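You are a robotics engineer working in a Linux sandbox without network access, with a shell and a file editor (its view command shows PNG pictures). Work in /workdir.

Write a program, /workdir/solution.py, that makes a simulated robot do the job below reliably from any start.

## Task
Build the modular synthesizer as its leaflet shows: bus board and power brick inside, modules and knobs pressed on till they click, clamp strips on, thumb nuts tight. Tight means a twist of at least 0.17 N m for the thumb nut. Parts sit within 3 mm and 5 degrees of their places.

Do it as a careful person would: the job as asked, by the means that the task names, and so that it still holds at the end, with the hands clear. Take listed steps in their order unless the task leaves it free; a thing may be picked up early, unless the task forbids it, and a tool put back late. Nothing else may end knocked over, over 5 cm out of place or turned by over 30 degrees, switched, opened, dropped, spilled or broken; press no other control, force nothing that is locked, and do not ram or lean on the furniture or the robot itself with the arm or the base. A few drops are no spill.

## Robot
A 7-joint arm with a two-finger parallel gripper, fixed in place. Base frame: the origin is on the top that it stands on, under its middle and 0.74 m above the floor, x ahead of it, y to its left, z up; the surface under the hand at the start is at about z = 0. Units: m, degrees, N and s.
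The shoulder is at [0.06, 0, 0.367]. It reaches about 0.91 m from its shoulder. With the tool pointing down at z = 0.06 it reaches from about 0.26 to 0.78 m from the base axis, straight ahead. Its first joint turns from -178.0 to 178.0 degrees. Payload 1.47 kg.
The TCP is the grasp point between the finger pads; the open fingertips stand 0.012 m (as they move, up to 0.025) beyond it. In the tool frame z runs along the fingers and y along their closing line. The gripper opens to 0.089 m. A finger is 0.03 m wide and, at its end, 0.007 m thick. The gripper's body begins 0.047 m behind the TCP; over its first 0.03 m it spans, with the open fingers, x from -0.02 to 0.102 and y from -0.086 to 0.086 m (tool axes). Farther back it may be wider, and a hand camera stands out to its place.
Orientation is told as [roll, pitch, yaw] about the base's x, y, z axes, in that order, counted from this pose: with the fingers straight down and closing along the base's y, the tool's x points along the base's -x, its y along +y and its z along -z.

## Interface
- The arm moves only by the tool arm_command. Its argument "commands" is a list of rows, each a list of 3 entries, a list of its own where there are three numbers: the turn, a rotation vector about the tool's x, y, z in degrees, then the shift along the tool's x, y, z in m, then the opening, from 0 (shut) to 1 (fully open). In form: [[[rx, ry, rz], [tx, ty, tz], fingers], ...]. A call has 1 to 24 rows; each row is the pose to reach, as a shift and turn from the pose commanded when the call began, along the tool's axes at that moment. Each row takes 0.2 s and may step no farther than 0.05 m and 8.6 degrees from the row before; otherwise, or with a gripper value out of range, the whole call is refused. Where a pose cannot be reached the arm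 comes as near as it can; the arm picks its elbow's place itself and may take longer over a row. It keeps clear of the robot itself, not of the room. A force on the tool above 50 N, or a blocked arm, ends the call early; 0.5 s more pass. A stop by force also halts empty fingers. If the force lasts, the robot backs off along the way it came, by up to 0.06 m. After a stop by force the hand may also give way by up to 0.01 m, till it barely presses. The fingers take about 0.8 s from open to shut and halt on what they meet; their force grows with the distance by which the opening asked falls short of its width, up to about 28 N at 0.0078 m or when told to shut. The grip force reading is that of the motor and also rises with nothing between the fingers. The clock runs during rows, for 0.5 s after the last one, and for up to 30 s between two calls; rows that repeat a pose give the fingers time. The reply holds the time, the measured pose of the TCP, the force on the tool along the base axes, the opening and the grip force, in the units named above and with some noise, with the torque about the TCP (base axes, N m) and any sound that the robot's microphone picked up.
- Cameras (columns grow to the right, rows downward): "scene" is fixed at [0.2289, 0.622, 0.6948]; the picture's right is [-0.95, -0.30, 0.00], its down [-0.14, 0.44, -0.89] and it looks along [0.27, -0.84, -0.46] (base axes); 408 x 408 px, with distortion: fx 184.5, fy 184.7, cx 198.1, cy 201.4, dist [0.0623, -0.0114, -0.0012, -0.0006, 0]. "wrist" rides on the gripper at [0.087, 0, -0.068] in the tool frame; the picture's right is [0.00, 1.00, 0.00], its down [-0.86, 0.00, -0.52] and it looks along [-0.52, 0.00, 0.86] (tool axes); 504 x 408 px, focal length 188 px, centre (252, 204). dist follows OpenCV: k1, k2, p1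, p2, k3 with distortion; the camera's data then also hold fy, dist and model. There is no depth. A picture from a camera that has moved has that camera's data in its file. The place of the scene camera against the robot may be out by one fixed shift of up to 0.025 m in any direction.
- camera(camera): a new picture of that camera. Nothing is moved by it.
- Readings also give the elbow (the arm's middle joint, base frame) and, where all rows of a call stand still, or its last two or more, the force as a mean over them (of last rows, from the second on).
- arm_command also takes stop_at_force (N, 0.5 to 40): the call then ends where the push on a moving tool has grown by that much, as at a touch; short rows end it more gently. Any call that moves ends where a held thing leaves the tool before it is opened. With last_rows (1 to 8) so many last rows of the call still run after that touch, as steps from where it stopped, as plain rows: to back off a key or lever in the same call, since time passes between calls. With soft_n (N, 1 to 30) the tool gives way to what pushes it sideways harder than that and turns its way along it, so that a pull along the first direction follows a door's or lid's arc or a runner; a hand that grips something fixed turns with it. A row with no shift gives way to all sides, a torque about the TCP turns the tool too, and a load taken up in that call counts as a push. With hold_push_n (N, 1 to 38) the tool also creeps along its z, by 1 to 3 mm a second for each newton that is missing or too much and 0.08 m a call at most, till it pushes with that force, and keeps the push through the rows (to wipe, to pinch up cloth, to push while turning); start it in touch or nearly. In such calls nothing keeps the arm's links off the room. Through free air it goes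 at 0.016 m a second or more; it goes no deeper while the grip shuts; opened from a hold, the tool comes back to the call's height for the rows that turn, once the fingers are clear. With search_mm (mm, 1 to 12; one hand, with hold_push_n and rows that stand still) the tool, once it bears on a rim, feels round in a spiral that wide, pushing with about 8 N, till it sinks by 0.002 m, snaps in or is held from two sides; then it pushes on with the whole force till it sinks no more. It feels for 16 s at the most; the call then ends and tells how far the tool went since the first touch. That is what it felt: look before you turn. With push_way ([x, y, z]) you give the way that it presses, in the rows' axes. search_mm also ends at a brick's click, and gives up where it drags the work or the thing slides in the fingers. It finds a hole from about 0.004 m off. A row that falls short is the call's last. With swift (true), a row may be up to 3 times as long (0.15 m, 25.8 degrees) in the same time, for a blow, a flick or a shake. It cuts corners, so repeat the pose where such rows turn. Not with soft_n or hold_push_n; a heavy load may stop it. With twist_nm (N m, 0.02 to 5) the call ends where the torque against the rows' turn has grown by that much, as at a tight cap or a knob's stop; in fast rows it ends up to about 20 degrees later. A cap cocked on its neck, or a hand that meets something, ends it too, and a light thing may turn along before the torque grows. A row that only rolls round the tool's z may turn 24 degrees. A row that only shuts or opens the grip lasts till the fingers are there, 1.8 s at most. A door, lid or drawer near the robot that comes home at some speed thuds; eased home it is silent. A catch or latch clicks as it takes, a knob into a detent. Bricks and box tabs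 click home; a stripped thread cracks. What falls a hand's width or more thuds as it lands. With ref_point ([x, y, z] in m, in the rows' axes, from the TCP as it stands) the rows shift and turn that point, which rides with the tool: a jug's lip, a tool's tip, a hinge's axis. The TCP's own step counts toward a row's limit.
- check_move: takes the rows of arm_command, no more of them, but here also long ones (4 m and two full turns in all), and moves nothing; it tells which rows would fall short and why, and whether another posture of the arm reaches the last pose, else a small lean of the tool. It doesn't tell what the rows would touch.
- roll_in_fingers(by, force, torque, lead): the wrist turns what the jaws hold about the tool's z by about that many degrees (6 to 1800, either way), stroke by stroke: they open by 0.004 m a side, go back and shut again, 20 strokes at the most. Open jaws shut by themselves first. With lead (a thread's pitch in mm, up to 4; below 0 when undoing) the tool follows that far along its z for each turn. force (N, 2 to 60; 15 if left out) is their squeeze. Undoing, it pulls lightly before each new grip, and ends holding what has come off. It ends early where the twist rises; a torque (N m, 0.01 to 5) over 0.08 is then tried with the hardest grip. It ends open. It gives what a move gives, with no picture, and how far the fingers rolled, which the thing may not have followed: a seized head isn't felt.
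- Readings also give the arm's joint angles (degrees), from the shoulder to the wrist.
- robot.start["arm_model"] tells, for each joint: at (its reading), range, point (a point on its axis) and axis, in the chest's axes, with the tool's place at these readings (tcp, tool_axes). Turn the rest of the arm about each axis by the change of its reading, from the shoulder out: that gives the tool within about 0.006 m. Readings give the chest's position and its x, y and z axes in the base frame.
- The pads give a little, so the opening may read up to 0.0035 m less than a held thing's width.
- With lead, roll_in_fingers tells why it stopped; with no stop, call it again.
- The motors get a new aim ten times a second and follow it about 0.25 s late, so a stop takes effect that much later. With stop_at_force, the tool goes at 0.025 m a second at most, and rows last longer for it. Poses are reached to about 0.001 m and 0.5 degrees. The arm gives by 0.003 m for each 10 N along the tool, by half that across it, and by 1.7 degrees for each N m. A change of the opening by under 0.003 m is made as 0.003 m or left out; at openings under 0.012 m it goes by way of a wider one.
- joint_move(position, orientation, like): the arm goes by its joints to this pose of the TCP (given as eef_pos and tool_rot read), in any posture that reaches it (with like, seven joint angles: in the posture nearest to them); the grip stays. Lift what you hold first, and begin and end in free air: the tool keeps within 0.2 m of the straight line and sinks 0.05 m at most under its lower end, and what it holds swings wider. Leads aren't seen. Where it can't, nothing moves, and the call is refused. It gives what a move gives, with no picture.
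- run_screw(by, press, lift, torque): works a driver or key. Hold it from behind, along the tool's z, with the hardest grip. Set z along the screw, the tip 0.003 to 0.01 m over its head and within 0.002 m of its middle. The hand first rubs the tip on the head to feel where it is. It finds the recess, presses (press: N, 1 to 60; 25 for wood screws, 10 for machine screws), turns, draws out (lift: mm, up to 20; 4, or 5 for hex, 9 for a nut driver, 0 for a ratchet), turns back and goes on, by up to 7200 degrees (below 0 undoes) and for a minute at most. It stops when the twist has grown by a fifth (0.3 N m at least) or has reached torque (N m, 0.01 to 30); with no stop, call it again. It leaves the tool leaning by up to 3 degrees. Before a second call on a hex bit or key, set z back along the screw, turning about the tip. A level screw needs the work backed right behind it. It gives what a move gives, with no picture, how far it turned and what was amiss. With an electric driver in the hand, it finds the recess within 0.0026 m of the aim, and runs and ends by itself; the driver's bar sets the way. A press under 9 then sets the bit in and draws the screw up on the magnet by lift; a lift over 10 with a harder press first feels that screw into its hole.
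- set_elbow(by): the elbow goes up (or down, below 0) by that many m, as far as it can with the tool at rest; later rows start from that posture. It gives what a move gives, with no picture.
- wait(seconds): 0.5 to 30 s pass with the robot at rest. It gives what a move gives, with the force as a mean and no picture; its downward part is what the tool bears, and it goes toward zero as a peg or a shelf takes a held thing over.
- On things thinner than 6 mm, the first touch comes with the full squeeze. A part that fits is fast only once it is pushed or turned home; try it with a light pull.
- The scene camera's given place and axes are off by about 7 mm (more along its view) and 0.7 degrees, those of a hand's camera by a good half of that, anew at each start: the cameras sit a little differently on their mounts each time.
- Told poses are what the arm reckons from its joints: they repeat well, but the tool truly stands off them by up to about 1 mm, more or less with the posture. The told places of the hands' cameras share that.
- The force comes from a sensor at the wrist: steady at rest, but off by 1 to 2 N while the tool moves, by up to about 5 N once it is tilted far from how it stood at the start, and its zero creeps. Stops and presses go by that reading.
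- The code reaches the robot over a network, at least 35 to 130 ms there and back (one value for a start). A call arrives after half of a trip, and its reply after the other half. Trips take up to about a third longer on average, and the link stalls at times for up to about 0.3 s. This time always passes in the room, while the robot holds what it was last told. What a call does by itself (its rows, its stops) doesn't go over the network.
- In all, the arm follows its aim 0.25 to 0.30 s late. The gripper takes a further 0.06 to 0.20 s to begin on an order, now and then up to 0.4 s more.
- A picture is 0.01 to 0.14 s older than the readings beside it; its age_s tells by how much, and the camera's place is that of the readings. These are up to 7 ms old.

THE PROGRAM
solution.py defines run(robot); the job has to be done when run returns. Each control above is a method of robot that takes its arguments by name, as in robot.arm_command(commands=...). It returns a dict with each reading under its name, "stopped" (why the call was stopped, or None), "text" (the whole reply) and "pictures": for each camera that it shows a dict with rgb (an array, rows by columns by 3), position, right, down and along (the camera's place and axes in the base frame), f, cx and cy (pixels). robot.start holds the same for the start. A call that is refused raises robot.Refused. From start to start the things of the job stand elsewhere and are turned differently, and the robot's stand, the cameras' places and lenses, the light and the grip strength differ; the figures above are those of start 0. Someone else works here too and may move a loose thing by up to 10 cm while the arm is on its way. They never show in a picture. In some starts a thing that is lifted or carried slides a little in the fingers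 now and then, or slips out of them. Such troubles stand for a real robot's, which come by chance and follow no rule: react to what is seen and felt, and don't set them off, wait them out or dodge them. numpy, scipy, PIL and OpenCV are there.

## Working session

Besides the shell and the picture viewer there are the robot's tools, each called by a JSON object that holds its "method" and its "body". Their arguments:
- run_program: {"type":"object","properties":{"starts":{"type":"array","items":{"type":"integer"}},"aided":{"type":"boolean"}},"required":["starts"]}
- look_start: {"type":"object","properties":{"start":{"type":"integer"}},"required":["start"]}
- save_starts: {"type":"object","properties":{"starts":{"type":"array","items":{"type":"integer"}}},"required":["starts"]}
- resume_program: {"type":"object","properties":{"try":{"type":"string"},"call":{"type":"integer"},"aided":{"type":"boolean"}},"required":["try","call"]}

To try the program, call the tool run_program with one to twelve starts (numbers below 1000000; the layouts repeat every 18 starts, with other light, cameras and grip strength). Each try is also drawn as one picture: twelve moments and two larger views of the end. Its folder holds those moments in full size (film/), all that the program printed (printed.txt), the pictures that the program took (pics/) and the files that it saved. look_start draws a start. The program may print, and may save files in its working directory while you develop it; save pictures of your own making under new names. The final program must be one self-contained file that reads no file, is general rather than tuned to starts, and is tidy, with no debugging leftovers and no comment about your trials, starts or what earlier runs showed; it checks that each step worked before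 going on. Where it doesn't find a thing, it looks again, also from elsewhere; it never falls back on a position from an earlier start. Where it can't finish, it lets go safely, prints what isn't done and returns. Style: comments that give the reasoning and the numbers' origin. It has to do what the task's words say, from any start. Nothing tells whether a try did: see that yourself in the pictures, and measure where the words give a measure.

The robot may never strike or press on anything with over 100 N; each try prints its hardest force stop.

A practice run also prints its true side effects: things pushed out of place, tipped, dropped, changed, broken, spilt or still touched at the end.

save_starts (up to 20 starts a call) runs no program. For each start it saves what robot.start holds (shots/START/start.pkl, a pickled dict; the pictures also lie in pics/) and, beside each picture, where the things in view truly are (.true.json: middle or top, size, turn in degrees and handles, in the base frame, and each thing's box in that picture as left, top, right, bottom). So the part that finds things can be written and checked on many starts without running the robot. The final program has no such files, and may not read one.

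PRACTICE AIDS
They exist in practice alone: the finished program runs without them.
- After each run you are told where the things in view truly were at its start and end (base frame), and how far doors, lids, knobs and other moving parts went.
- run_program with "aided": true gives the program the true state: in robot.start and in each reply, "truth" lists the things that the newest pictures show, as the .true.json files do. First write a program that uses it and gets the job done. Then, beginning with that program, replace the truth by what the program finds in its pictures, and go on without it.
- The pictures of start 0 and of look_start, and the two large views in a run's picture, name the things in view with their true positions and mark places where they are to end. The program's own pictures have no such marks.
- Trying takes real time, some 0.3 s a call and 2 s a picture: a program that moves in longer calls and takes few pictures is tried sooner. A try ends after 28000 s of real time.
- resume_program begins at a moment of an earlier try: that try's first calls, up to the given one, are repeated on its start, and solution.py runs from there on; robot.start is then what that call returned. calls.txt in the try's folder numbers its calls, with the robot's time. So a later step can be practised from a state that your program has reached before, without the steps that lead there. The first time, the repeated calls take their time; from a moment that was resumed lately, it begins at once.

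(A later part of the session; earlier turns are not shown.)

```bash
cd /workdir; cat dev/src/50_job.py
```

```text
# ----------------------------------------------------------------------------------------------
# The job
# ----------------------------------------------------------------------------------------------

STANDOFF = shift(z=-32)     # back along the tool from a grasp: the fingers are above any handle
LEANS = (0, 10, -10, 18, -18, 25, -25, 32, -32, 39, -39, 46, -46, 55, 67, 79, 90)
STEEP_LEANS = (50, 55, 45, 60, -30, -25, 0)     # to turn a fallen part; beyond -32 the camera meets the table
STEEPEST = 62               # at this lean the gripper's body is about to meet the table
RELEASE = 5.0               # how much wider than a part the jaws open to let it go
THREAD_PITCH = 1.0          # of the M6 studs
TWISTS = (0.24, 0.24, 0.22, 0.2)    # N m; the task asks for 0.17, and a weak grip slips not far above that
TRIES = 14                  # a part that lies on its head needs three even if all goes well

# A hold taken with a lean: the tool's pose in the part's frame, and the openings before and after.
Grasp = namedtuple("Grasp", "tool opening width poor")


def grasp_of(hold, lean, play):
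    """A leaning finger leads with one corner: that stays at the hold's depth, and it moves toward
    the middle of the handle as the lean grows."""
    slant = np.radians(lean)
    ahead = turn(z=hold.heading)[:3, 0] * np.cos(slant) * lean / 50
    tips = hold.spot + FINGER_HALF_WIDTH * (abs(np.sin(slant)) * UP + ahead)
    tool = shift(*tips) @ hand(hold.heading, lean) @ shift(z=-tip_reach(hold.width))
    return Grasp(tool, hold.width + play, hold.width, hold.poor)


def set_down(shape, tool, opening):
    """The lie and the pose in which a held thing is left on a table at the origin, so that it or a
    finger just touches. `tool` is told in the thing's frame. A fallen one is turned a step toward
    upright, if the hand can lean that far and leaves it only a short way to drop. A tumbled one is
    turned till the hand leans by 55 degrees; the last 35 it falls by itself."""
    lies, righting = shape.part.lies, shape.righting
    if shape.tilts:
        righting = turn(*max(tilt_of(tool @ DOWN) - 55, 0) * unit(np.cross(UP, tool[:3, 2])))
    for lie, T in [(lies[lies.index(shape) - 1], righting)] * (shape is not shape.part) + [(shape, np.eye(4))]:
        T = shift(*-apply(T, shape.height / 2 * UP)) @ T
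        T = shift(z=-min(lowest(T, shape.bulk), lowest(T @ tool, gripper_blocks(opening)))) @ T
        if lie is shape or lowest(T, shape.bulk) < 8 and tilt_of(T @ tool @ DOWN) < STEEPEST:
            return lie, T


class Builder:
    def __init__(self, robot):
        self.arm = Arm(robot)
        self.scene = Scene(self.arm)
        self.grasp = None       # the grasp on the arm's load
        self.vacated = []       # the parts that were taken up with a good hold, as they lay

    # -- planning

    def best_of(self, places, tool, opening, least, others=None, calm=(True, False)):
        """Of the places for a part, the one where the hand at `tool` on it has the most room and
        the easiest wrist; None if it has less room than `least` or no reach at each of them.
        `calm` tells which kinds of posture to try, and in which order."""
        kin, options = self.arm.kin, []
        for place in places:
            T = place @ tool
            room = self.scene.room(T, gripper_blocks(opening), others)
            if room > least and tilt_of(T @ DOWN) < STEEPEST:
                hidden = self.scene.hidden(apply(place, 10 * UP), T @ STANDOFF)
                options.append((abs(kin.roll(T)) / 45 - min(room, 5) + 6 * hidden, place))
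        for kind, (_, place) in product(calm, sorted(options, key=lambda option: option[0])):
            T = place @ tool
            if kin.reaches(T) and kin.is_calm(T) == kind and kin.reaches(T @ STANDOFF):
                return place
        return None

    def grasps(self, shape, place, others, turning):
        """Ways to take a thing at this place, best first: its pose as taken, the grasp, and the
        room that is asked for the hand. If `turning`, only those fit to set it down less fallen."""
        def awkward(way):
            lean, hold, calm = way
            slant = round(tilt_of(place @ hand(hold.heading, lean) @ DOWN))
            return max(abs(lean), slant - 5) + hold.poor + 16 * (not calm)

        ways = product(STEEP_LEANS if turning else LEANS, shape.holds, (True, False))
        for (least, play), (lean, hold, calm) in product(((1.5, 10), (0.3, 6)), ways if turning else sorted(ways, key=awkward)):
            grasp = grasp_of(hold, lean, play)
            if shape.symmetry and clearance(grasp.tool, gripper_blocks(grasp.opening), np.eye(4), shape.bulk) < 0:
                continue
            if not turning or set_down(shape, grasp.tool, hold.width + RELEASE)[0] is not shape:
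                origins = [place @ spin for spin in shape.spins()]
                origin = self.best_of(origins, grasp.tool, grasp.opening, least, others, [calm])
                if origin is not None:
                    yield origin, grasp, least

    def plans(self, thing, seat):
        """Ways to move the thing, best first: its pose as taken, the grasp, and the turn with
        which it goes into the seat. That is None where it has to be set down and taken anew."""
        shape, target = thing.shape, self.scene.seat_pose(seat)
        places = [target @ spin for spin in shape.spins() if shape is seat.shape]
        others = self.scene.besides(thing)
        makeshifts = []
        for turning in [True] * (shape is not seat.shape and not shape.tilts) + [False]:
            for origin, grasp, least in self.grasps(shape, thing.pose, others, turning):
                place = self.best_of(places * (not grasp.poor), grasp.tool, grasp.width + RELEASE, least, others)
                if place is None:
                    makeshifts.append((origin, grasp, None))
                else:
                    yield origin, grasp, inv(target) @ place
        yield from makeshifts

    def slides(self, thing):
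        """Ways to slide a thing that leaves the fingers no room to where it does: the tool's pose
        with shut fingertips on the thing's top, and the shift. Where none is sure to help, those
        come first that tend to roll it upright."""
        scene, shape, others = self.scene, thing.shape, self.scene.besides(thing)
        top = at_height(levelled(thing.pose @ shift(z=shape.height / 2)), -lowest(DOWN @ thing.pose, shape.bulk))
        touches = [top @ turn(z=yaw) @ shift(aside, 0, tip_reach(0)) @ hand(0)
                   for aside in (0, 6, -6, 12, -12) for yaw in range(0, 360, 15)]
        raised = shift(z=3) @ thing.pose
        tightest, makeshifts = min(scene.room(raised, shape.bulk, others) - 1, 0), []
        for heading in (0, 180, 90, 270, 45, 135, 225, 315):
            for distance in range(12, 61, 8):
                way = shift(*distance * (top @ turn(z=heading))[:3, 0])
                free = (T for T in touches if all(scene.room(end, gripper_blocks(0), others) > 1
                                                  and self.arm.kin.reaches(end) for end in (T, way @ T)))
                touch = next(free, None)
                if touch is None or scene.room(way @ raised, shape.bulk, others) < tightest:
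                    break
                if any(least > 1 for _, _, least in islice(self.grasps(shape, way @ thing.pose, others, False), 1)):
                    yield touch, way
                    break
                makeshifts.append((way[:3, 3] @ thing.pose[:3, 2] - distance / 10, touch, way))
        for _, touch, way in sorted(makeshifts, key=lambda makeshift: makeshift[0]):
            yield touch, way

    # -- taking and carrying

    def take(self, thing, origin, grasp):
        arm, scene, shape = self.arm, self.scene, thing.shape
        thing.pose = origin
        arm.opening = grasp.opening
        if not arm.travel(origin @ grasp.tool @ STANDOFF):
            raise Trouble(f"the hand did not get over the {shape.name}")
        # Close to the case the camera may be unable to see it once more. If it has been found
        # at this place again and again, it is this last look that errs.
        if scene.hidden(thing.centre, arm.tool) < 0.3:
            found = scene.confirm(thing, scene.snap()) and thing.shape is shape
            if not found or gap(thing.pose, origin)[0] > 8 or gap(thing.pose, origin)[1] > 12:
                if scene.visited(thing) < 4:
                    raise Trouble(f"the {shape.name} is not where it was")
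                thing.shape, thing.pose = shape, origin
        goal = thing.pose @ grasp.tool
        arm.through([goal @ STANDOFF, goal @ shift(z=-18), goal, goal], (48, 48, 3, 3), stop_at_force=4)
        if gap(arm.tool, goal)[0] < 2.5:
            if arm.stopped:     # closing lengthens the fingers by up to 2 mm
                arm.through([arm.aim @ shift(z=-2)])
            arm.grip(0)
        if abs(arm.width - grasp.width) > 2.5:
            arm.grip(grasp.opening)
            arm.through([arm.aim @ STANDOFF])
            scene.lose(thing)
            raise Trouble(f"the fingers did not get hold of the {shape.name}")
        # The jaws centre and square the part; how it stands between them is what was seen.
        seen = inv(arm.tool) @ thing.pose @ grasp.tool
        scene.loose.remove(thing)
        self.grasp, arm.load = grasp, Thing(shape, shift(seen[0, 3], 0, seen[2, 3]) @ inv(grasp.tool))
        arm.clicks = 0

    def slide(self, thing, touch, way):
        """The pads grip far better than the bench does, so a light push on its top takes a thing along."""
        arm = self.arm
        arm.opening = 0
        if arm.travel(touch @ STANDOFF) and arm.lower(touch, 12, 15):
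            arm.send([arm.aim] * 3, hold_push_n=4)
            arm.through([way @ arm.aim], 3, hold_push_n=4)
            thing.pose = way @ thing.pose
        arm.through([arm.aim @ STANDOFF])
        self.scene.lose(thing)

    def is_fast(self):
        """Tries the load with a light pull: the arm gives by 3 mm at 10 N, and no part weighs 3 N."""
        arm = self.arm
        arm.through([shift(z=3) @ arm.aim] * 3)
        fast = arm.force[2] < -4.5
        arm.through([shift(z=-3) @ arm.aim])
        return fast

    def check_load(self, before):
        """Notices a load that has left the fingers since the tool was at `before`. The stop comes
        late, so the load is to be looked for some 50 mm back along the way."""
        arm, load = self.arm, self.arm.load
        if arm.width < self.grasp.width - 3:
            arm.load = None
            back = (before - arm.tool)[:2, 3]
            below = shift(*unit(back) * min(norm(back), 50)) @ levelled(arm.tool @ load.pose)
            self.scene.lose(Thing(load.shape.part, at_height(below, self.scene.floor_under(below[:3, 3]))))
            raise Trouble(f"the {load.shape.name} slipped out of the fingers")

    def measure_load(self, view):
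        """Finds how the load now stands in the fingers. One picture does not tell a shift along the
        line of sight, so the load is taken to have slid straight down, and a long one to have swung."""
        arm, load = self.arm, self.arm.load
        T = arm.tool @ load.pose
        pivot = levelled(inv(load.pose) @ shift(z=tip_reach(arm.width) - 5) @ DOWN)
        options = [(fit([view], load.shape, T, (0.5, 0.2, 0.3, 0.2, 0.5, 0.3), 2, pivot), 0.06)]
        slips = ((2, 0.7, 0.03), (2, 8, 0)) if load.shape.radius > 50 else ((0.5, 0.5, 0.03),)
        for sunk, (aside, swing, bonus) in product((0, 4, 8), slips):
            slack = (aside, 0.3, 3, 0.3, swing, 0.5)
            options.append((fit([view], load.shape, shift(z=-sunk) @ T, slack, 4, pivot), bonus))
        # The less a fit assumes, the likelier it is.
        T = max(options, key=lambda option: view.support(load.shape, option[0]) + option[1])[0]
        load.pose = inv(arm.tool) @ T
        return view.behind([(T, load.shape.bulk)])

    def carry(self, place):
        """Carries the load over this place. True if it got there."""
        arm, before = self.arm, self.arm.tool
        arrived = arm.travel(arm.overhead(place @ inv(arm.load.pose)))
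        if not arrived:     # empty jaws need a moment to shut
            arm.send([arm.aim] * 4)
        self.check_load(before)
        return arrived

    def aim_at(self, seat, spin):
        """Carries the load over the seat and measures both there. Gives the tool's pose for the seat."""
        arm, scene = self.arm, self.scene
        for _ in range(6):
            if self.carry(scene.seat_pose(seat, seat.proud) @ spin) and scene.track_case(self.measure_load(scene.snap())):
                goal = scene.seat_pose(seat, seat.proud) @ spin @ inv(arm.load.pose)
                if gap(goal, arm.tool)[1] < 3:
                    return goal
        raise Trouble(f"the {seat.shape.name} could not be brought over its seat")

    def let_go(self):
        """Opens and backs off. Gives the thing as it was left."""
        arm = self.arm
        thing = Thing(arm.load.shape, arm.tool @ arm.load.pose)
        arm.grip(self.grasp.width + RELEASE)
        arm.load = None
        self.scene.lose(thing)
        arm.through([arm.aim @ STANDOFF] * 2)
        return thing

    def put(self, seat, spin):
        """Sets the load into the seat. It is in if it comes to rest well down its guides. A nut or
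        knob that stops early bears on the end of its stud or shaft, and is felt onto it. A nut has
        so short a way down its stud that the height alone does not tell, so it is always felt."""
        arm = self.arm
        for attempt in range(4):
            goal = self.aim_at(seat, spin)
            touched = arm.lower(goal, seat.guided + 9, 6)
            early = arm.tool[2, 3] - goal[2, 3]
            doubtful = seat.shape is NUT or early > 1.5 and (attempt or seat.shape is KNOB)
            if touched and doubtful and early < seat.guided + 5:
                arm.send([arm.aim] * 4, hold_push_n=8, search_mm=4, push_way=(-UP @ arm.aim[:3, :3]).tolist())
            self.check_load(goal)
            if touched and arm.tool[2, 3] - goal[2, 3] < min(seat.guided / 2, 4):
                return self.let_go()
        raise Trouble(f"the {seat.shape.name} does not go into its seat")

    def bare_places(self):
        """Poses for the load on bare spots round the case where it can also be taken up again. A plain
        top is under 0.08 rough, the lines of the mat are under 0.14, and things are mostly over 0.25.
        Where the load or its like was taken from is nearly as good as a plain top; for a nut it is
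        better, as brass shows best on the dark tray and the rim keeps it from rolling away."""
        arm, scene, shape = self.arm, self.scene, self.arm.load.shape
        tool, opening = inv(arm.load.pose), self.grasp.width + RELEASE
        lie, left = set_down(shape, tool, opening)
        turns = [turn(z=yaw) for yaw in range(0, 360, 90 if shape.radius > 30 else 45)]
        spots = [grounded(scene.bench @ shift(x, y)) for x in range(-260, 301, 40) for y in range(-160, 241, 40)]
        # The hand leans most freely in the middle of the arm's reach.
        spots.sort(key=lambda T: abs(arm.kin.polar(T)[0] - 470) + gap(T, arm.tool)[0])

        def plain(least, most):
            return ([spot @ way for way in turns if least <= scene.roughness(spot @ way, lie) < most] for spot in spots)

        former = ([T @ way for way in turns[::2]] for part, T in self.vacated
                  if part is shape.part and scene.room(shift(z=3) @ T, part.bulk) > 0)
        best = (former, plain(0, 0.08)) if shape.part is NUT else (plain(0, 0.08), former)
        for group in chain(*best, plain(0.08, 0.14), plain(0.14, 0.25)):
            places = [shift(z=0.5) @ T @ left for T in group if any(self.grasps(lie, T, None, lie is not lie.part))]
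            place = self.best_of(places, tool, opening, 0)
            if place is not None:
                yield place

    def park(self):
        """Sets the load down where it can be taken anew. An early touch shows that a spot is taken,
        unless it comes as early at the next spot: then the load hangs lower than was thought."""
        arm, expected = self.arm, 0
        for place in islice(self.bare_places(), 4):
            goal = place @ inv(arm.load.pose)
            if self.carry(place):
                arm.lower(goal, 15 + 25 * (arm.load.shape is not arm.load.shape.part), 5)
                self.check_load(goal)
                early = arm.tool[2, 3] - goal[2, 3]
                if early < 7 or abs(early - expected) < 3:
                    return self.let_go()
                expected = early
        raise Trouble("there is no free spot")

    # -- taking a part home

    def upright_over(self, place, tool, opening):
        places = [levelled(place) @ turn(z=yaw) for yaw in range(0, 360, 15)]
        place = self.best_of(places, tool, opening, -np.inf)
        if place is None:       # the reach is judged with a margin, so the arm may get there all the same
            place = min(places, key=lambda T: abs(self.arm.kin.roll(T @ tool)))
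        return place @ tool

    def press(self, seat):
        """Pushes on the part's top with shut fingertips, harder and harder till it clicks; held by
        its sides it would slip first."""
        arm, scene = self.arm, self.scene
        if arm.clicks:      # it has gone home already
            return
        top = scene.seat_pose(seat, seat.proud + seat.shape.height)
        goal = self.upright_over(top, shift(z=tip_reach(0)) @ hand(0), 0)
        if gap(at_height(goal, arm.aim[2, 3]), arm.aim)[0] < 3 and tilt_of(arm.aim @ DOWN) < 1.5:
            goal = shift(*goal[:3, 3]) @ pose(levelled(arm.aim @ DOWN)[:3, :3]) @ DOWN
        else:
            arm.travel(shift(z=15) @ goal)
        arm.grip(0)
        if not arm.lower(goal, 5, 4) or arm.tool[2, 3] > goal[2, 3] + 3:
            arm.through([shift(z=25) @ arm.aim])
            raise Trouble(f"the {seat.shape.name} does not stand at the height of its seat")
        for force in (15, 23, 30, 38):
            if not arm.clicks:
                arm.send([arm.aim] * 7, hold_push_n=force)
        for _ in range(3):      # each mm adds 3.3 N, and push fits take up to 45 N
            if not arm.clicks and not arm.stopped:
                arm.send([shift(z=-1) @ arm.aim] * 3)
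        arm.through([shift(z=40) @ arm.aim])
        if not arm.clicks:
            raise Trouble(f"the {seat.shape.name} did not click")

    def straddle(self, seat, grasp):
        """Brings the open, upright hand down round a nut on its stud."""
        arm, scene = self.arm, self.scene
        arm.opening = grasp.opening
        for _ in range(3):
            goal = self.upright_over(scene.seat_pose(seat), grasp.tool, grasp.opening)
            on_case = inv(scene.case.pose) @ goal
            if arm.travel(goal @ STANDOFF) and scene.track_case(scene.snap()):
                goal = scene.case.pose @ on_case
                if arm.through([goal @ STANDOFF, goal, goal], stop_at_force=4):
                    return
                arm.through([arm.aim @ STANDOFF])
        raise Trouble("the fingers did not get down to the nut")

    def tighten(self, seat):
        """Spins the nut down its six turns of thread, half a turn at a time, and twists it tight.
        Plain rows keep to the stud's axis more closely than roll_in_fingers, which is therefore left
        only the last twist. With its tips 6 mm over the strip the hand holds the nut's head all the way."""
        arm, scene = self.arm, self.scene
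        grasp = grasp_of(Hold((0, 0, 6), 0, 24), 0, 8)
        for twist in TWISTS:
            self.straddle(seat, grasp)
            arm.roll(-88, grasp.opening)
            for _ in range(14):
                if not (arm.roll(176, 0, twist_nm=0.1) and arm.roll(-176, grasp.opening)):
                    break
            reply = arm.call("roll_in_fingers", by=540, torque=twist, lead=THREAD_PITCH)
            arm.grip(grasp.opening)
            arm.through([arm.aim @ STANDOFF] * 2)
            if "torque" in str(reply["stopped"]):
                break
        else:
            raise Trouble("the nut does not come tight")
        if not scene.sits(seat, scene.snap()):
            raise Trouble("the nut is tight but not down on the strip")

    # -- the whole

    def bring(self, seat, choice):
        """Gets a part into the seat, by another plan for each choice. Gives the thing as it was
        left there, or None if it first had to be moved to where it can be taken to suit the seat."""
        arm, scene = self.arm, self.scene
        place = scene.seat_pose(seat)
        thing = scene.locate(seat.shape, place[:3, 3])
        plans = list(islice(self.plans(thing, seat), choice + 1))
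        if not plans:
            slides = list(islice(self.slides(thing), choice + 1))
            if not slides:
                raise Trouble(f"there is no way to take the {seat.shape.name}")
            self.slide(thing, *slides[-1])
            return None
        origin, grasp, spin = plans[-1]
        self.take(thing, origin, grasp)
        seated = any(gap(thing.pose, scene.seat_pose(other))[0] < other.proud + 5 for other in SEATS if other.shape is thing.shape)
        if seat.finish and seated and self.is_fast():
            left = self.let_go()
            if gap(thing.pose, place)[0] > seat.proud + 5:
                left.view = thing.view
                scene.visits += [left.centre] * TRIES
                raise Trouble(f"the {seat.shape.name} that was taken is fast in another seat")
            arm.clicks += 1
            return left
        if spin is None:
            self.park()
            return None
        if tilt_of(thing.pose) < 1 and thing.pose[2, 3] < REST_HEIGHT + 3:
            self.vacated.append((thing.shape, levelled(thing.pose)))
        left = self.put(seat, spin)
        if not scene.sits(seat, scene.snap(), seat.proud):
            raise Trouble(f"the {seat.shape.name} is not seen in its seat")
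        return left

    def finish(self, seat, thing):
        scene = self.scene
        scene.loose.remove(thing)       # the hand is to go for it, not to keep clear of it
        try:
            if seat.finish:
                getattr(self, seat.finish)(seat)
        except Trouble:
            scene.lose(thing)
            raise
        scene.set_built(scene.built + [seat])

    def install(self, seat):
        """Fills one seat. After any trouble it starts over from what the camera shows."""
        troubles = 0
        for _ in range(TRIES):
            try:
                if self.arm.load:
                    self.park()
                thing = self.bring(seat, troubles // 2)
                if thing:
                    self.finish(seat, thing)
                    return
            except Trouble as trouble:
                troubles += 1
                print(f"Once more: {trouble}.")
        raise Trouble(f"the {seat.shape.name} could not be fitted")

    def review(self, seats):
        """Looks the case over, and counts as loose again what is no longer in its seat."""
        scene = self.scene
        view = scene.look(scene.case.centre, 190, yaw_of(scene.case.pose))
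        for seat in seats:
            if seat in scene.built and not scene.sits(seat, view):
                scene.set_built([other for other in scene.built if other is not seat])
                scene.lose(Thing(seat.shape, scene.seat_pose(seat)))

    def build(self):
        scene = self.scene
        scene.find_case()
        scene.survey(list(dict.fromkeys(seat.shape for seat in SEATS)), NEAR_BY)
        for step in STEPS:
            for _ in range(3):
                for seat in step:
                    if seat not in scene.built:
                        self.install(seat)
                self.review(step)
                if all(seat in scene.built for seat in step):
                    break
            else:
                raise Trouble("a part does not stay in its seat")

    def retire(self):
        """Sets down what is still held and takes the hand clear."""
        arm = self.arm
        if arm.load:
            with suppress(Trouble):
                self.park()
        if arm.load:
            arm.lower(shift(z=-lowest(arm.aim @ arm.load.pose, arm.load.shape.bulk)) @ arm.aim, TRAVEL_HEIGHT, 4)
            self.let_go()
        arm.through([arm.overhead(arm.aim, 2 * TRAVEL_HEIGHT)])


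def run(robot):
    builder = Builder(robot)
    for action in (builder.build, builder.retire):
        try:
            action()
        except Trouble as trouble:
            print(f"Stopped: {trouble}.")
    left = [seat.shape.name for seat in SEATS if seat not in builder.scene.built]
    print("Not fitted: " + ", ".join(left) if left else "The synthesizer is built.")
```

```bash
cd /workdir; cat dev/hooks.py; echo -----; cat dev/drop.py; echo ----; cat dev/sub.py; echo ----; cat dev/tr.sh dev/lg.sh dev/br.sh dev/mkres.py; ls runs | tail -30; df -h /workdir | tail -1
```

```text
# ---- development hooks (not part of the final program)
import pickle as _pk, time as _tm, functools as _ft, traceback as _tb, builtins as _bi, os as _os
np.set_printoptions(precision=2, suppress=True, linewidth=200)
_LOG=open('log.txt','a',buffering=1); _T0=_tm.time(); _S=dict(n=0,t=0,calls=0,scene=None)
def log(*a): _bi.print(f"{_S['t']:6.1f}",*a,file=_LOG)
def print(*a): log('!!',*a); a[0].startswith('Once') or _bi.print(*a)
_STD=('time_s','eef_pos','tool_rot','ft_force','moment','width','finger_force','joint angles','elbow','joints allow','chest','mean force')
def _p(T): return f"[{T[0,3]:.1f} {T[1,3]:.1f} {T[2,3]:.1f} y{yaw_of(T):.1f}"+(f" T{min(tilt_of(T),180-tilt_of(T)):.1f}" if 0.3<tilt_of(T)<179.7 else '')+"]"
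def _c(T):
    sc=_S['scene']; return _p(inv(sc.case.pose)@T if sc and sc.case else T)
def _n(s): return s.name[:3]+('','/side/','/head/')[s.part.lies.index(s)]
_call=Arm.call
class _Cap(BaseException): pass
def _call2(self,control,**k):
    if _S['t']>3600: raise _Cap
    try: r=_call(self,control,**k)
    except Trouble as t: log('REFUSED',str(t)[:200]); raise
    _S['tr']=r.get('truth'); _S['tr']=_S['tr']['things'] if isinstance(_S['tr'],dict) else _S['tr']; _S['t']=r['time_s']; _S['calls']+=1
    ex=[l[:400 if control!='arm_command' else 160].replace('the force on the tool changed by as much as was asked','TOUCH').split('; the comm')[0] for l in r['text'].split('\n') if not l.startswith(_STD)]
    log(f"   #{_S['calls']} {control[:4]}{len(k.get('commands',''))}",*[f'{a[:6]}={v}' for a,v in k.items() if a in('hold_push_n','search_mm')],_c(self.tool),'F',r['ft_force'],'w',round(self.width,1),self.joints.round().astype(int),' | '.join(ex)); return r
Arm.call=_call2
_snap=Scene.snap
def _snap2(self):
    _S['scene']=self; arm=self.arm; cam=arm.robot.camera; got={}
    class R:
        def camera(s,**k): got['r']=cam(**k); return got['r']
    real=arm.robot; arm.robot=R()
    try: v=_snap(self)
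    finally: arm.robot=real
    _S['n']+=1; _S['calls']+=1; v.n=_S['n']; d=got['r']; p=dict(d['pictures']['wrist']); p['rgb']=cv2.imencode('.png',p['rgb'])[1]
    tag=_tb.extract_stack()[-2].name; tag=tag if tag!='look' else [f.name for f in _tb.extract_stack()[:-2] if f.name!='w'][-1]
    _pk.dump(dict(pic=p,tool=arm.tool,width=arm.width,tag=tag,truth=d.get('truth'),error=self.camera.error,case=self.case and self.case.pose,
        built=[SEATS.index(s) for s in self.built],loose=[(t.shape.name,t.pose) for t in self.loose],load=arm.load and (arm.load.shape.name,arm.load.pose)),open(f"v{v.n:03d}_{tag}.pkl",'wb'))
    tr=d.get('truth') or []; tr=tr['things'] if isinstance(tr,dict) else tr
    odd=[f"{t['name']} tilt {t['tilt']} "+_c(shift(*np.array(t['centre'])*1000)@turn(z=t['yaw'])) for t in tr if t.get('tilt',0)>8 and 'centre' in t and t['name'].split()[-1] in('module','nut','knob','strip','brick','board') and (self.built or t['tilt']>50)]
    log(f"   #{_S['calls']} v{v.n} {tag}",*odd); return v
Scene.snap=_snap2
def _hook(cls,name,after):
    f=getattr(cls,name)
    def w(self,*a,**k):
        pre=after(self,None,*a) if after.__name__=='both' else None
        r=f(self,*a,**k); after(self,(r,pre),*a); return r
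    setattr(cls,name,w)
_hook(Scene,'calibrate',lambda s,r,c: log('calibrated',s.camera.error[:3,3],turn_of(s.camera.error),_p(r[0])))
_hook(Scene,'survey',lambda s,r,*a: log('survey',*[f"{_n(t.shape)}{t.score:.2f}{_c(t.pose)}" for t in s.loose+list(s.trays.values())]))
_hook(Scene,'note',lambda s,r,v,shape,c,rad,*a: rad==160 and log('note',*[f"{_n(t.shape)}{t.score:.2f}{_c(t.pose)}" for t in s.loose if t.view and t.view.n==v.n]))
def both(s,r,t,v):
    if r is None: return t.pose,t.view
    log('confirm',_n(t.shape),r[0],getattr(r[1][1],'n',''),[round(float(x.support(t.shape,t.pose)),2) for x in (r[1][1],v) if x],_c(t.pose),'moved',np.round(gap(t.pose,r[1][0]),1))
_hook(Scene,'confirm',both)
def both(s,r,v):
    if r is None: return s.case.pose
    log('case',r[0],round(float(v.support(s.case.shape,s.case.pose)),2),_p(s.case.pose))
_hook(Scene,'track_case',both)
def _sits(s,r,seat,v,proud=0):
    P=s.seat_pose(seat,proud); T=fit([v],seat.shape,P,(3,3,.7,.5,.5,3 if seat.shape.symmetry else .01),3); log('sits' if seat not in s.built else 'review',seat.shape.name,r[0],round(float(v.support(seat.shape,T)),2),_p(inv(P)@T))
_hook(Scene,'sits',_sits)
def both(s,r,v):
    L=s.arm.load
    if r is None: return L.pose
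    D=L.pose@inv(r[1]); tip=np.array([0,0,20.]); log('load',L.shape.name,[round(float(v.support(L.shape,s.arm.tool@P)),2) for P in (r[1],L.pose)],apply(D,tip)-tip,turn_of(D))
_hook(Builder,'measure_load',both)
def both(s,r,goal,*a):
    if r: log('lowered',r[0],'off',s.tool[:3,3]-goal[:3,3])
_hook(Arm,'lower',both)
def both(s,r,t,origin,g):
    if r is None: log('take',_n(t.shape),'tool on part',_p(g.tool),'open',g.opening,'tool',_p(origin@g.tool))
_hook(Builder,'take',both)
def both(s,r,seat):
    log('=== done' if r else '=== install',seat.shape.name,np.round(seat.place),'real',round(_tm.time()-_T0),'cpu',round(_tm.process_time()))
_hook(Builder,'install',both)
_run=run
def run(robot):
    try: _run(robot)
    except _Cap: print('TIME CAP')
    except BaseException: log(_tb.format_exc()); raise
-----

# ---- drop test: lets go of some parts on the way, skips the tightening
import random as _rnd
DROP_P=dict(bus=0,pow=0,red=0,blu=0,yel=0,gre=0,whi=0,cla=0,thu=1,kno=.4)
LAST_STEP=5
STEPS=STEPS[:LAST_STEP]
_D=dict(seat=None,armed=False,carry=False,until=1e9,fails=0,dropped=False)
class _Fail(Exception): pass
class _End(Exception): pass
_inst=Builder.install
def _install(self,seat):
    if _D['seat'] is None: _rnd.seed(int(self.scene.camera.error[0,3]*1e4))
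    _D.update(seat=seat,armed=_rnd.random()<DROP_P[seat.shape.name[:3]],until=_S["t"]+600,dropped=False); t0=_S['t']
    try:
        _inst(self,seat)
        if _D['dropped']: log('!! RECOVERED',seat.shape.name,round(_S['t']-t0))
    except (Trouble,_Fail) as t:
        _D['until']=1e9; log('!! FAILED',seat.shape.name,t); _bi.print('FAILED',seat.shape.name); _D['fails']+=1
        if self.arm.load:
            with suppress(Trouble): self.park()
        if self.arm.load: self.let_go()
        if _D['fails']>=2: raise _End
        self.scene.set_built(self.scene.built+[seat])
    _D['until']=1e9
Builder.install=_install
Builder.review=lambda self,seats: None
Builder.tighten=lambda self,seat: None
_call3=Arm.call
def _call4(self,control,**k):
    if _S['t']>_D['until']: raise _Fail('time')
    rows=k.get('commands',[])
    if _D['armed'] and _D['carry'] and len(rows)>=6:
        _D['armed']=False; _D['dropped']=True; n=_rnd.randrange(1,len(rows)-1); wide=(self.width+14)/FULL_OPENING
        k['commands']=[r[:2]+[wide if i>=n else r[2]] for i,r in enumerate(rows)][:n+2]
        _call3(self,control,**k); log('!! DROP',_n(self.load.shape),n,'of',len(rows),_c(self.tool))
        self.grip(0); self.send([self.aim]*4)
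        for t in _S['tr'] or []:
            if t['name'].split()[-1]==self.load.shape.name.split()[-1] and t['name'][:3]==self.load.shape.name[:3] and 'centre' in t and (self.load.shape.symmetry or t.get('tilt',0)>8):
                log('!! LIES tilt',t.get('tilt'),_c(shift(*np.array(t['centre'])*1000)@turn(z=t['yaw'])))
        _D['b'].check_load(_D['from'])
    return _call3(self,control,**k)
Arm.call=_call4
_carry=Builder.carry
def _carry2(self,place):
    _D['carry']=True; _D['b']=self; _D['from']=self.arm.tool
    try: return _carry(self,place)
    finally: _D['carry']=False
Builder.carry=_carry2
_run2=run
def run(robot):
    try: _run2(robot)
    except _End: _bi.print('ended')
----
def sub(p,*pairs):
    p=p if '/' in p else __import__('glob').glob(f'/workdir/dev/src/{p}*')[0]
    s=open(p).read()
    for a,b in zip(pairs[::2],pairs[1::2]):
        assert s.count(a)==1,(p,a,s.count(a)); s=s.replace(a,b)
    open(p,'w').write(s)
def cut(p,a,b,new=''):
    p=__import__('glob').glob(f'/workdir/dev/src/{p}*')[0]; s=open(p).read(); i=s.index(a); j=s.index(b,i) if b else len(s); open(p,'w').write(s[:i]+new+s[j:])
----
#!/bin/bash
# tr.sh run-prefix : trouble overview
for d in runs/$1*; do echo "## $d $(grep '=== done' $d/log.txt | tail -1 | cut -c1-70)"; grep -a '!!\|REFUSED\|left the tool\|Traceback\|Error\|heard: [^s]\|force above\|blocked\|out of reach' $d/log.txt | sed 's/ F \[.*\] stopped/ stopped/; s/ F \[.*\] heard/ heard/; s/ F \[.*\] out of/ out of/; s/Once more: //; s/  */ /g' | cut -c1-120 | awk '{k=$0; sub(/^ *[0-9.]+ /,"",k); if(k==p){n++} else {if(n)print "     x"n+1; print; n=0}; p=k} END{if(n)print "     x"n+1}' | head -${2:-14}; done
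#!/bin/bash
# lg.sh run t0 t1 [width]
awk -v a=$2 -v b=$3 '$1+0>=a && $1+0<=b' runs/$1/log.txt | sed 's/  */ /g; s/\[ /[/g; s/out of reach, approached as far as the arm can/OOR/; s/thumb nut/nut/g' | cut -c1-${4:-200}
#!/bin/bash
# br.sh run t0 t1 [n] : brief log of nut/knob handling
grep -av "^ *[0-9.]* *#" runs/${1/_/_start}/log.txt | awk -v a=$2 -v b=$3 '$1>=a && $1<=b' | grep -av " case True\| load \|=== \|LIES\| review " | sed "s/${5:-kno}[^ ]*0\.[^]]*\]//g; s/tra0[^]]*\]//g; s/thumb nut/nut/g; s/Once more: //; s/tool on part//; s/ moved.*//; s/ y-\?[0-9.]*//g; s/\.[0-9]\([] ]\)/\1/g; s/  */ /g" | cut -c1-150 | head -${4:-60}
# mkres.py run n [count] : harness that resumes after view n of that run and installs the next seat(s)
exec(open('/workdir/dev/vt.py').read())
run,n=sys.argv[1].replace('_','_start'),int(sys.argv[2]); count=int(sys.argv[3]) if len(sys.argv)>3 else 1
v=getv(run,n); x=v.extra
import re
call=[re.search(r'#(\d+) ',l).group(1) for l in open(f'/workdir/runs/{run}/log.txt') if f' v{n} ' in l][0]; print(run,'call',call)
open('/tmp/res.py','w').write(f'''
def run(robot):
    B=Builder(robot); sc=B.scene; by={{s.shape.name:s.shape for s in SEATS}}
    sc.camera.error=np.array({x['error'].tolist()}); sc.bench=np.array({x['case'].tolist()}); sc.case=Thing(CASE,sc.bench); sc.set_built([SEATS[k] for k in {x['built']}])
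    B.arm.opening=B.arm.width if B.arm.width>1 else 0; sc.snap(); todo=[s for s in SEATS if s not in sc.built]; sc.upset.add(todo[0].shape)
    try:
        sc.survey(list(dict.fromkeys(s.shape for s in todo)),NEAR_BY)
        for n,T in {[(n,T.tolist()) for n,T in x['loose']]}:
            if by[n] is todo[0].shape and not any(t.shape.part is by[n] for t in sc.loose): sc.lose(Thing(by[n],np.array(T)))
        for seat in todo[:{count}]: B.install(seat)
    except BaseException: log(_tb.format_exc())
    B.retire()
''')
038_start135
038_start136
038_start137
038_start138
038_start139
038_start140
038_start141
038_start142
038_start143
038_start144
039_start145
039_start146
039_start147
039_start148
039_start149
039_start150
039_start151
039_start152
039_start153
039_start154
039_start155
039_start157
040_start145
040_start147
040_start148
040_start149
040_start150
040_start151
040_start152
040_start153
/dev/vda        252G   12G   70G  15% /
```

```bash
cd /workdir; cp -r dev/src dev/src_040; grep -a -A1 "take thu\|take kno" runs/038_start135/log.txt | head -4 | cut -c1-200; grep -a " arm_2 " runs/038_start135/log.txt | grep -o " w [0-9.]*" | sort | uniq -c | sort -k3 -n | awk '{printf "%s:%s ",$3,$1}'; echo; grep -an "FAILED\|force above\|left the tool" runs/040_start152/log.txt | cut -c1-220
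```

```text
 493.2 take thu tool on part [3.7 -0.0 32.4 y-0.0 T25.0] open 34 tool [207.1 72.6 36.4 y-15.0 T25.0]
 499.4    #197 arm_24 [337.0 13.8 116.1 y-145.5 T24.7] F [0.7, 0.7, 0.3] w 34.4 [-28 -13  44 168  28  47   0] 
--
 626.5 take thu tool on part [2.6 -0.0 31.8 y-0.0 T18.0] open 34 tool [241.2 38.1 35.8 y12.7 T18.0]
0.0:12 10.0:5 15.2:10 16.0:2 19.2:7 19.6:1 21.2:4 22.0:3 24.4:4 24.8:2 25.2:12 27.2:8 29.2:8 32.0:8 50.0:1 55.2:2 
58: 102.8    #42 arm_11 [-170.9 -115.3 117.4 y-90.2] F [0.1, 0.3, -0.3] w 10.8 [-59  47  -7  84   7  50 -68] stopped in row 5: the held thing left the tool
371: 497.0    #231 arm_7 [206.1 52.4 117.1 y-150.2 T9.6] F [0.1, 0.6, 0.0] w 0.0 [-16 -16 -52 169 -26  34  18] stopped in row 3: the held thing left the tool
645:1180.0    #423 arm_24 [-10.5 98.5 115.6 y154.5 T34.4] F [1.9, -0.9, -0.9] w 0.0 [-59  35 -19 108  -2  70  35] heard: thud | stopped in row 17: the held thing left the tool
688:1312.5 !! FAILED thumb nut time
```

```bash
cd /workdir; grep -an "fast\|!!" runs/040_start152/log.txt | sed -n '20,70p' | cut -c1-150; grep -a -A6 "take thu" runs/038_start135/log.txt | grep -a "arm_2 " | head -3 | cut -c1-200; grep -a -A7 "take kno" runs/038_start135/log.txt | grep -a "arm_" | head -5 | cut -c1-200
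```

```text
688:1312.5 !! FAILED thumb nut time
846:1521.1 !! DROP kno 21 of 24 [40.4 33.3 116.4 y-89.9]
849:1524.1 !! Once more: the knob slipped out of the fingers.
948:1706.8 !! RECOVERED knob 208
963:1726.7 !! DROP kno 3 of 11 [73.2 -121.6 120.1 y48.1 T8.8]
966:1730.5 !! Once more: the knob slipped out of the fingers.
1002:1792.0 !! RECOVERED knob 85
1004:1793.0 !! The synthesizer is built.
 506.0    #201 arm_2 [350.5 20.5 36.3 y-151.3 T25.1] F [0.4, 0.9, 0.3] w 24.4 [-27  18  34 169  -3  19  25] 
 636.1    #247 arm_2 [302.5 19.3 35.2 y-123.8 T17.7] F [0.1, 0.8, 0.7] w 24.4 [-41  21  39 164 -48  24  32] 
 779.4    #293 arm_2 [202.9 20.7 32.7 y177.9] F [0.1, 0.5, 0.4] w 24.4 [ -6  18  -6 169 -17  -7  49] 
1032.4    #384 arm_19 [297.6 -43.4 67.3 y-122.3 T9.9] F [-0.2, 0.7, 0.0] w 28.8 [-40  11  50 165 -28  20  23] 
1035.9    #386 arm_9 [301.0 -37.9 35.6 y-122.3 T9.9] F [-0.2, 0.6, 0.2] w 28.8 [-24  20  29 162 -49  15  38] 
1037.3    #387 arm_2 [301.0 -37.8 35.6 y-122.3 T9.9] F [-0.3, 0.5, 0.3] w 19.2 [-24  20  29 162 -49  15  38] 
1043.5    #388 arm_24 [-81.4 -31.5 119.8 y90.1 T10.1] F [-0.3, 0.7, 0.9] w 19.2 [-27  28   4 118  14  31  97] 
1044.5    #389 arm_2 [-81.4 -31.5 119.9 y90.1 T10.1] F [-0.4, 0.7, 0.5] w 19.2 [-27  28   4 118  14  31  97] 
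```

```bash
cd /workdir; dev/lg.sh 040_start152 1521 1640 170 | grep -av " v[0-9]* " | cut -c1-150 | head -60
```

```text
1521.1 #548 arm_23 [40.4 33.3 116.4 y-89.9] F [0.2, 0.3, -0.2] w 33.7 [-64 10 -7 147 3 24 -73] 
1521.1 !! DROP kno 21 of 24 [40.4 33.3 116.4 y-89.9]
1522.7 #549 arm_2 [40.4 33.3 116.4 y-89.9] F [0.4, 0.1, -0.2] w 0.0 [-64 10 -7 147 3 24 -73] 
1524.1 #550 arm_4 [40.4 33.3 116.4 y-89.9] F [0.3, 0.1, -0.3] w 0.0 [-64 10 -7 147 3 24 -73] 
1524.1 !! Once more: the knob slipped out of the fingers.
1527.2 #551 arm_12 [116.3 28.5 229.4 y-155.3] F [0.5, 0.2, -0.4] w 0.0 [-63 -23 -3 156 -2 46 1] 
1527.2 confirm kno False [0.13] [87.8 17.5 49.4 y-89.9] moved [0. 0.]
1527.2 note kno0.97[55.9 15.7 51.5 y-89.6]
1535.3 #553 arm_8 [62.2 15.8 158.2 y-157.4 T29.6] F [1.5, -0.4, -0.6] w 0.0 [-63 19 -5 121 2 69 -1] 
1535.3 confirm kno True 154 [0.91, 0.86] [55.4 16.2 49.4 y-89.6] moved [2.2 0. ]
1547.0 #555 arm_12 [55.3 16.0 122.7 y-89.6] F [0.6, 0.4, -0.5] w 0.0 [-69 7 1 149 0 24 -67] 
1550.4 #556 arm_16 [55.1 15.8 90.6 y-89.6] F [-0.2, 0.3, 0.2] w 0.0 [-68 14 1 148 0 18 -67] stopped in row 11: TOUCH
1550.4 lowered True off [0.38 -0.36 -0.06]
1551.6 #557 arm_3 hold_p=4 [55.1 15.8 90.5 y-89.6] F [-0.9, 1.9, 5.4] w 0.0 [-68 14 0 148 0 18 -67] 
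1553.2 #558 arm_5 hold_p=4 [54.7 4.7 90.5 y-89.7] F [-2.8, 0.1, 5.1] w 0.0 [-67 14 0 148 -1 18 -65] 
1554.0 #559 arm_1 [55.8 4.2 120.7 y-89.6] F [0.1, 0.4, -0.2] w 0.0 [-67 8 1 148 0 24 -66] 
1556.1 #560 arm_7 [-22.1 -0.2 210.8 y-78.7 T30.0] F [1.5, -0.5, -0.8] w 0.0 [-69 29 0 97 -1 84 -77] 
1556.1 confirm kno False [0.26] [55.5 4.2 49.4 y-89.6] moved [0. 0.]
1556.1 note kno0.96[54.2 5.9 50.6 y-89.6]
1566.5 #562 arm_18 [60.4 60.5 136.3 y-52.9 T30.1] F [-0.6, 0.6, 0.3] w 0.0 [-70 6 -14 172 -21 -29 -101] 
1566.5 confirm kno True 156 [0.63, 0.84] [56.2 6.4 49.4 y-89.6] moved [2.4 0. ]
1577.8 #564 arm_10 [56.6 5.7 122.0 y-89.5] F [0.3, 0.1, -0.3] w 0.0 [-60 8 -6 148 2 24 -68] 
1581.1 #565 arm_16 [55.6 6.5 90.6 y-89.5] F [-0.1, 0.3, 0.2] w 0.0 [-60 14 -5 148 5 18 -70] stopped in row 10: TOUCH
1581.1 lowered True off [-0.12 -0.56 -0.06]
1582.3 #566 arm_3 hold_p=4 [55.6 6.5 90.5 y-89.5] F [-0.6, 1.4, 5.0] w 0.0 [-60 14 -5 148 5 18 -70] 
1583.9 #567 arm_5 hold_p=4 [56.7 -5.2 90.6 y-89.5] F [-1.2, -0.5, 2.5] w 0.0 [-59 14 -5 147 4 18 -68] 
1584.9 #568 arm_1 [56.3 -5.5 121.9 y-89.4] F [0.1, 0.1, -0.6] w 0.0 [-58 8 -6 147 2 24 -67] 
1587.0 #569 arm_7 [-16.1 -13.6 214.4 y-91.0 T30.1] F [1.2, -0.4, -0.8] w 0.0 [-60 28 -8 97 2 85 -65] 
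1587.0 confirm kno False [0.22] [56.3 -5.6 49.4 y-89.6] moved [0. 0.]
1587.0 note kno0.94[54.8 -1.3 50.4 y-89.6]
1597.4 #571 arm_18 [59.0 54.0 137.1 y-51.7 T29.9] F [-0.8, 0.7, 0.3] w 0.0 [-67 6 -16 172 -22 -28 -100] 
1597.4 confirm kno True 158 [0.83, 0.78] [56.2 -0.7 49.4 y-89.6] moved [1.9 0. ]
1597.4 take kno tool on part [0.0 -0.0 29.5 y-0.0] open 30 tool [219.2 -345.4 79.5 y-90.0]
1604.6 #573 arm_20 [56.1 -1.2 110.4 y-179.7 T0.3] F [0.0, 0.3, -0.4] w 29.9 [-40 11 -23 147 11 23 17] 
1604.6 confirm kno True 159 [0.49, 0.74] [56.7 0.2 49.4 y-179.6] moved [1. 0.]
1610.9 #575 arm_10 [56.6 0.6 78.4 y-179.7] F [0.3, 0.3, -0.2] w 29.9 [-44 18 -18 147 19 17 11] 
1612.3 #576 arm_2 [56.6 0.2 78.6 y-179.6] F [1.6, 0.3, -0.2] w 22.0 [-44 18 -18 147 19 17 10] 
1616.3 #577 arm_17 [40.3 32.3 116.1 y-89.9] F [0.2, 0.5, -0.3] w 19.6 [-54 10 -15 147 6 24 -75] heard: pop
1616.3 load knob [0.29, 0.69] [0.14 0.21 6.78] [0.16 -0.39 -0. ]
1620.9 #579 arm_17 [71.6 27.3 349.7 y-158.0 T14.8] F [-0.3, 0.2, 0.1] w 19.6 [-63 -35 -5 149 -4 52 3] 
1620.9 case False 0.4 [232.4 -391.6 0.0 y141.0]
1629.1 #581 arm_20 [41.4 33.2 124.0 y-90.1 T0.5] F [0.1, 0.3, -0.4] w 19.6 [-51 13 -21 141 11 27 -132] 
1629.1 load knob [0.72, 0.73] [0. -0.03 -0. ] [0.05 -0.35 -0. ]
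1629.1 case True 0.57 [232.3 -392.6 0.4 y140.8]
1631.9 #583 arm_16 [40.5 34.3 103.5 y-89.9 T0.7] F [-0.3, 0.0, 0.0] w 19.6 [-53 17 -19 141 14 24 -135] stopped in row 7: TOUCH
1631.9 lowered True off [-0.26 -0.87 14.52]
1638.6 #584 arm_4 hold_p=8 search=4 [37.8 31.7 98.1 y-90.0 T0.7] F [-0.6, -0.5, 0.9] w 19.6 [-53 18 -18 141 15 23 -135] the tool went since the first 
1640.0 #585 arm_4 [40.7 33.4 123.6 y-89.9 T0.6] F [0.3, 0.0, -0.1] w 19.6 [-52 13 -20 142 11 27 -132] 
1640.0 load knob [0.72, 0.75] [-0.25 -0.03 -0.07] [0.07 -0.31 0. ]
1640.0 case True 0.55 [232.2 -392.7 0.3 y140.8]
```

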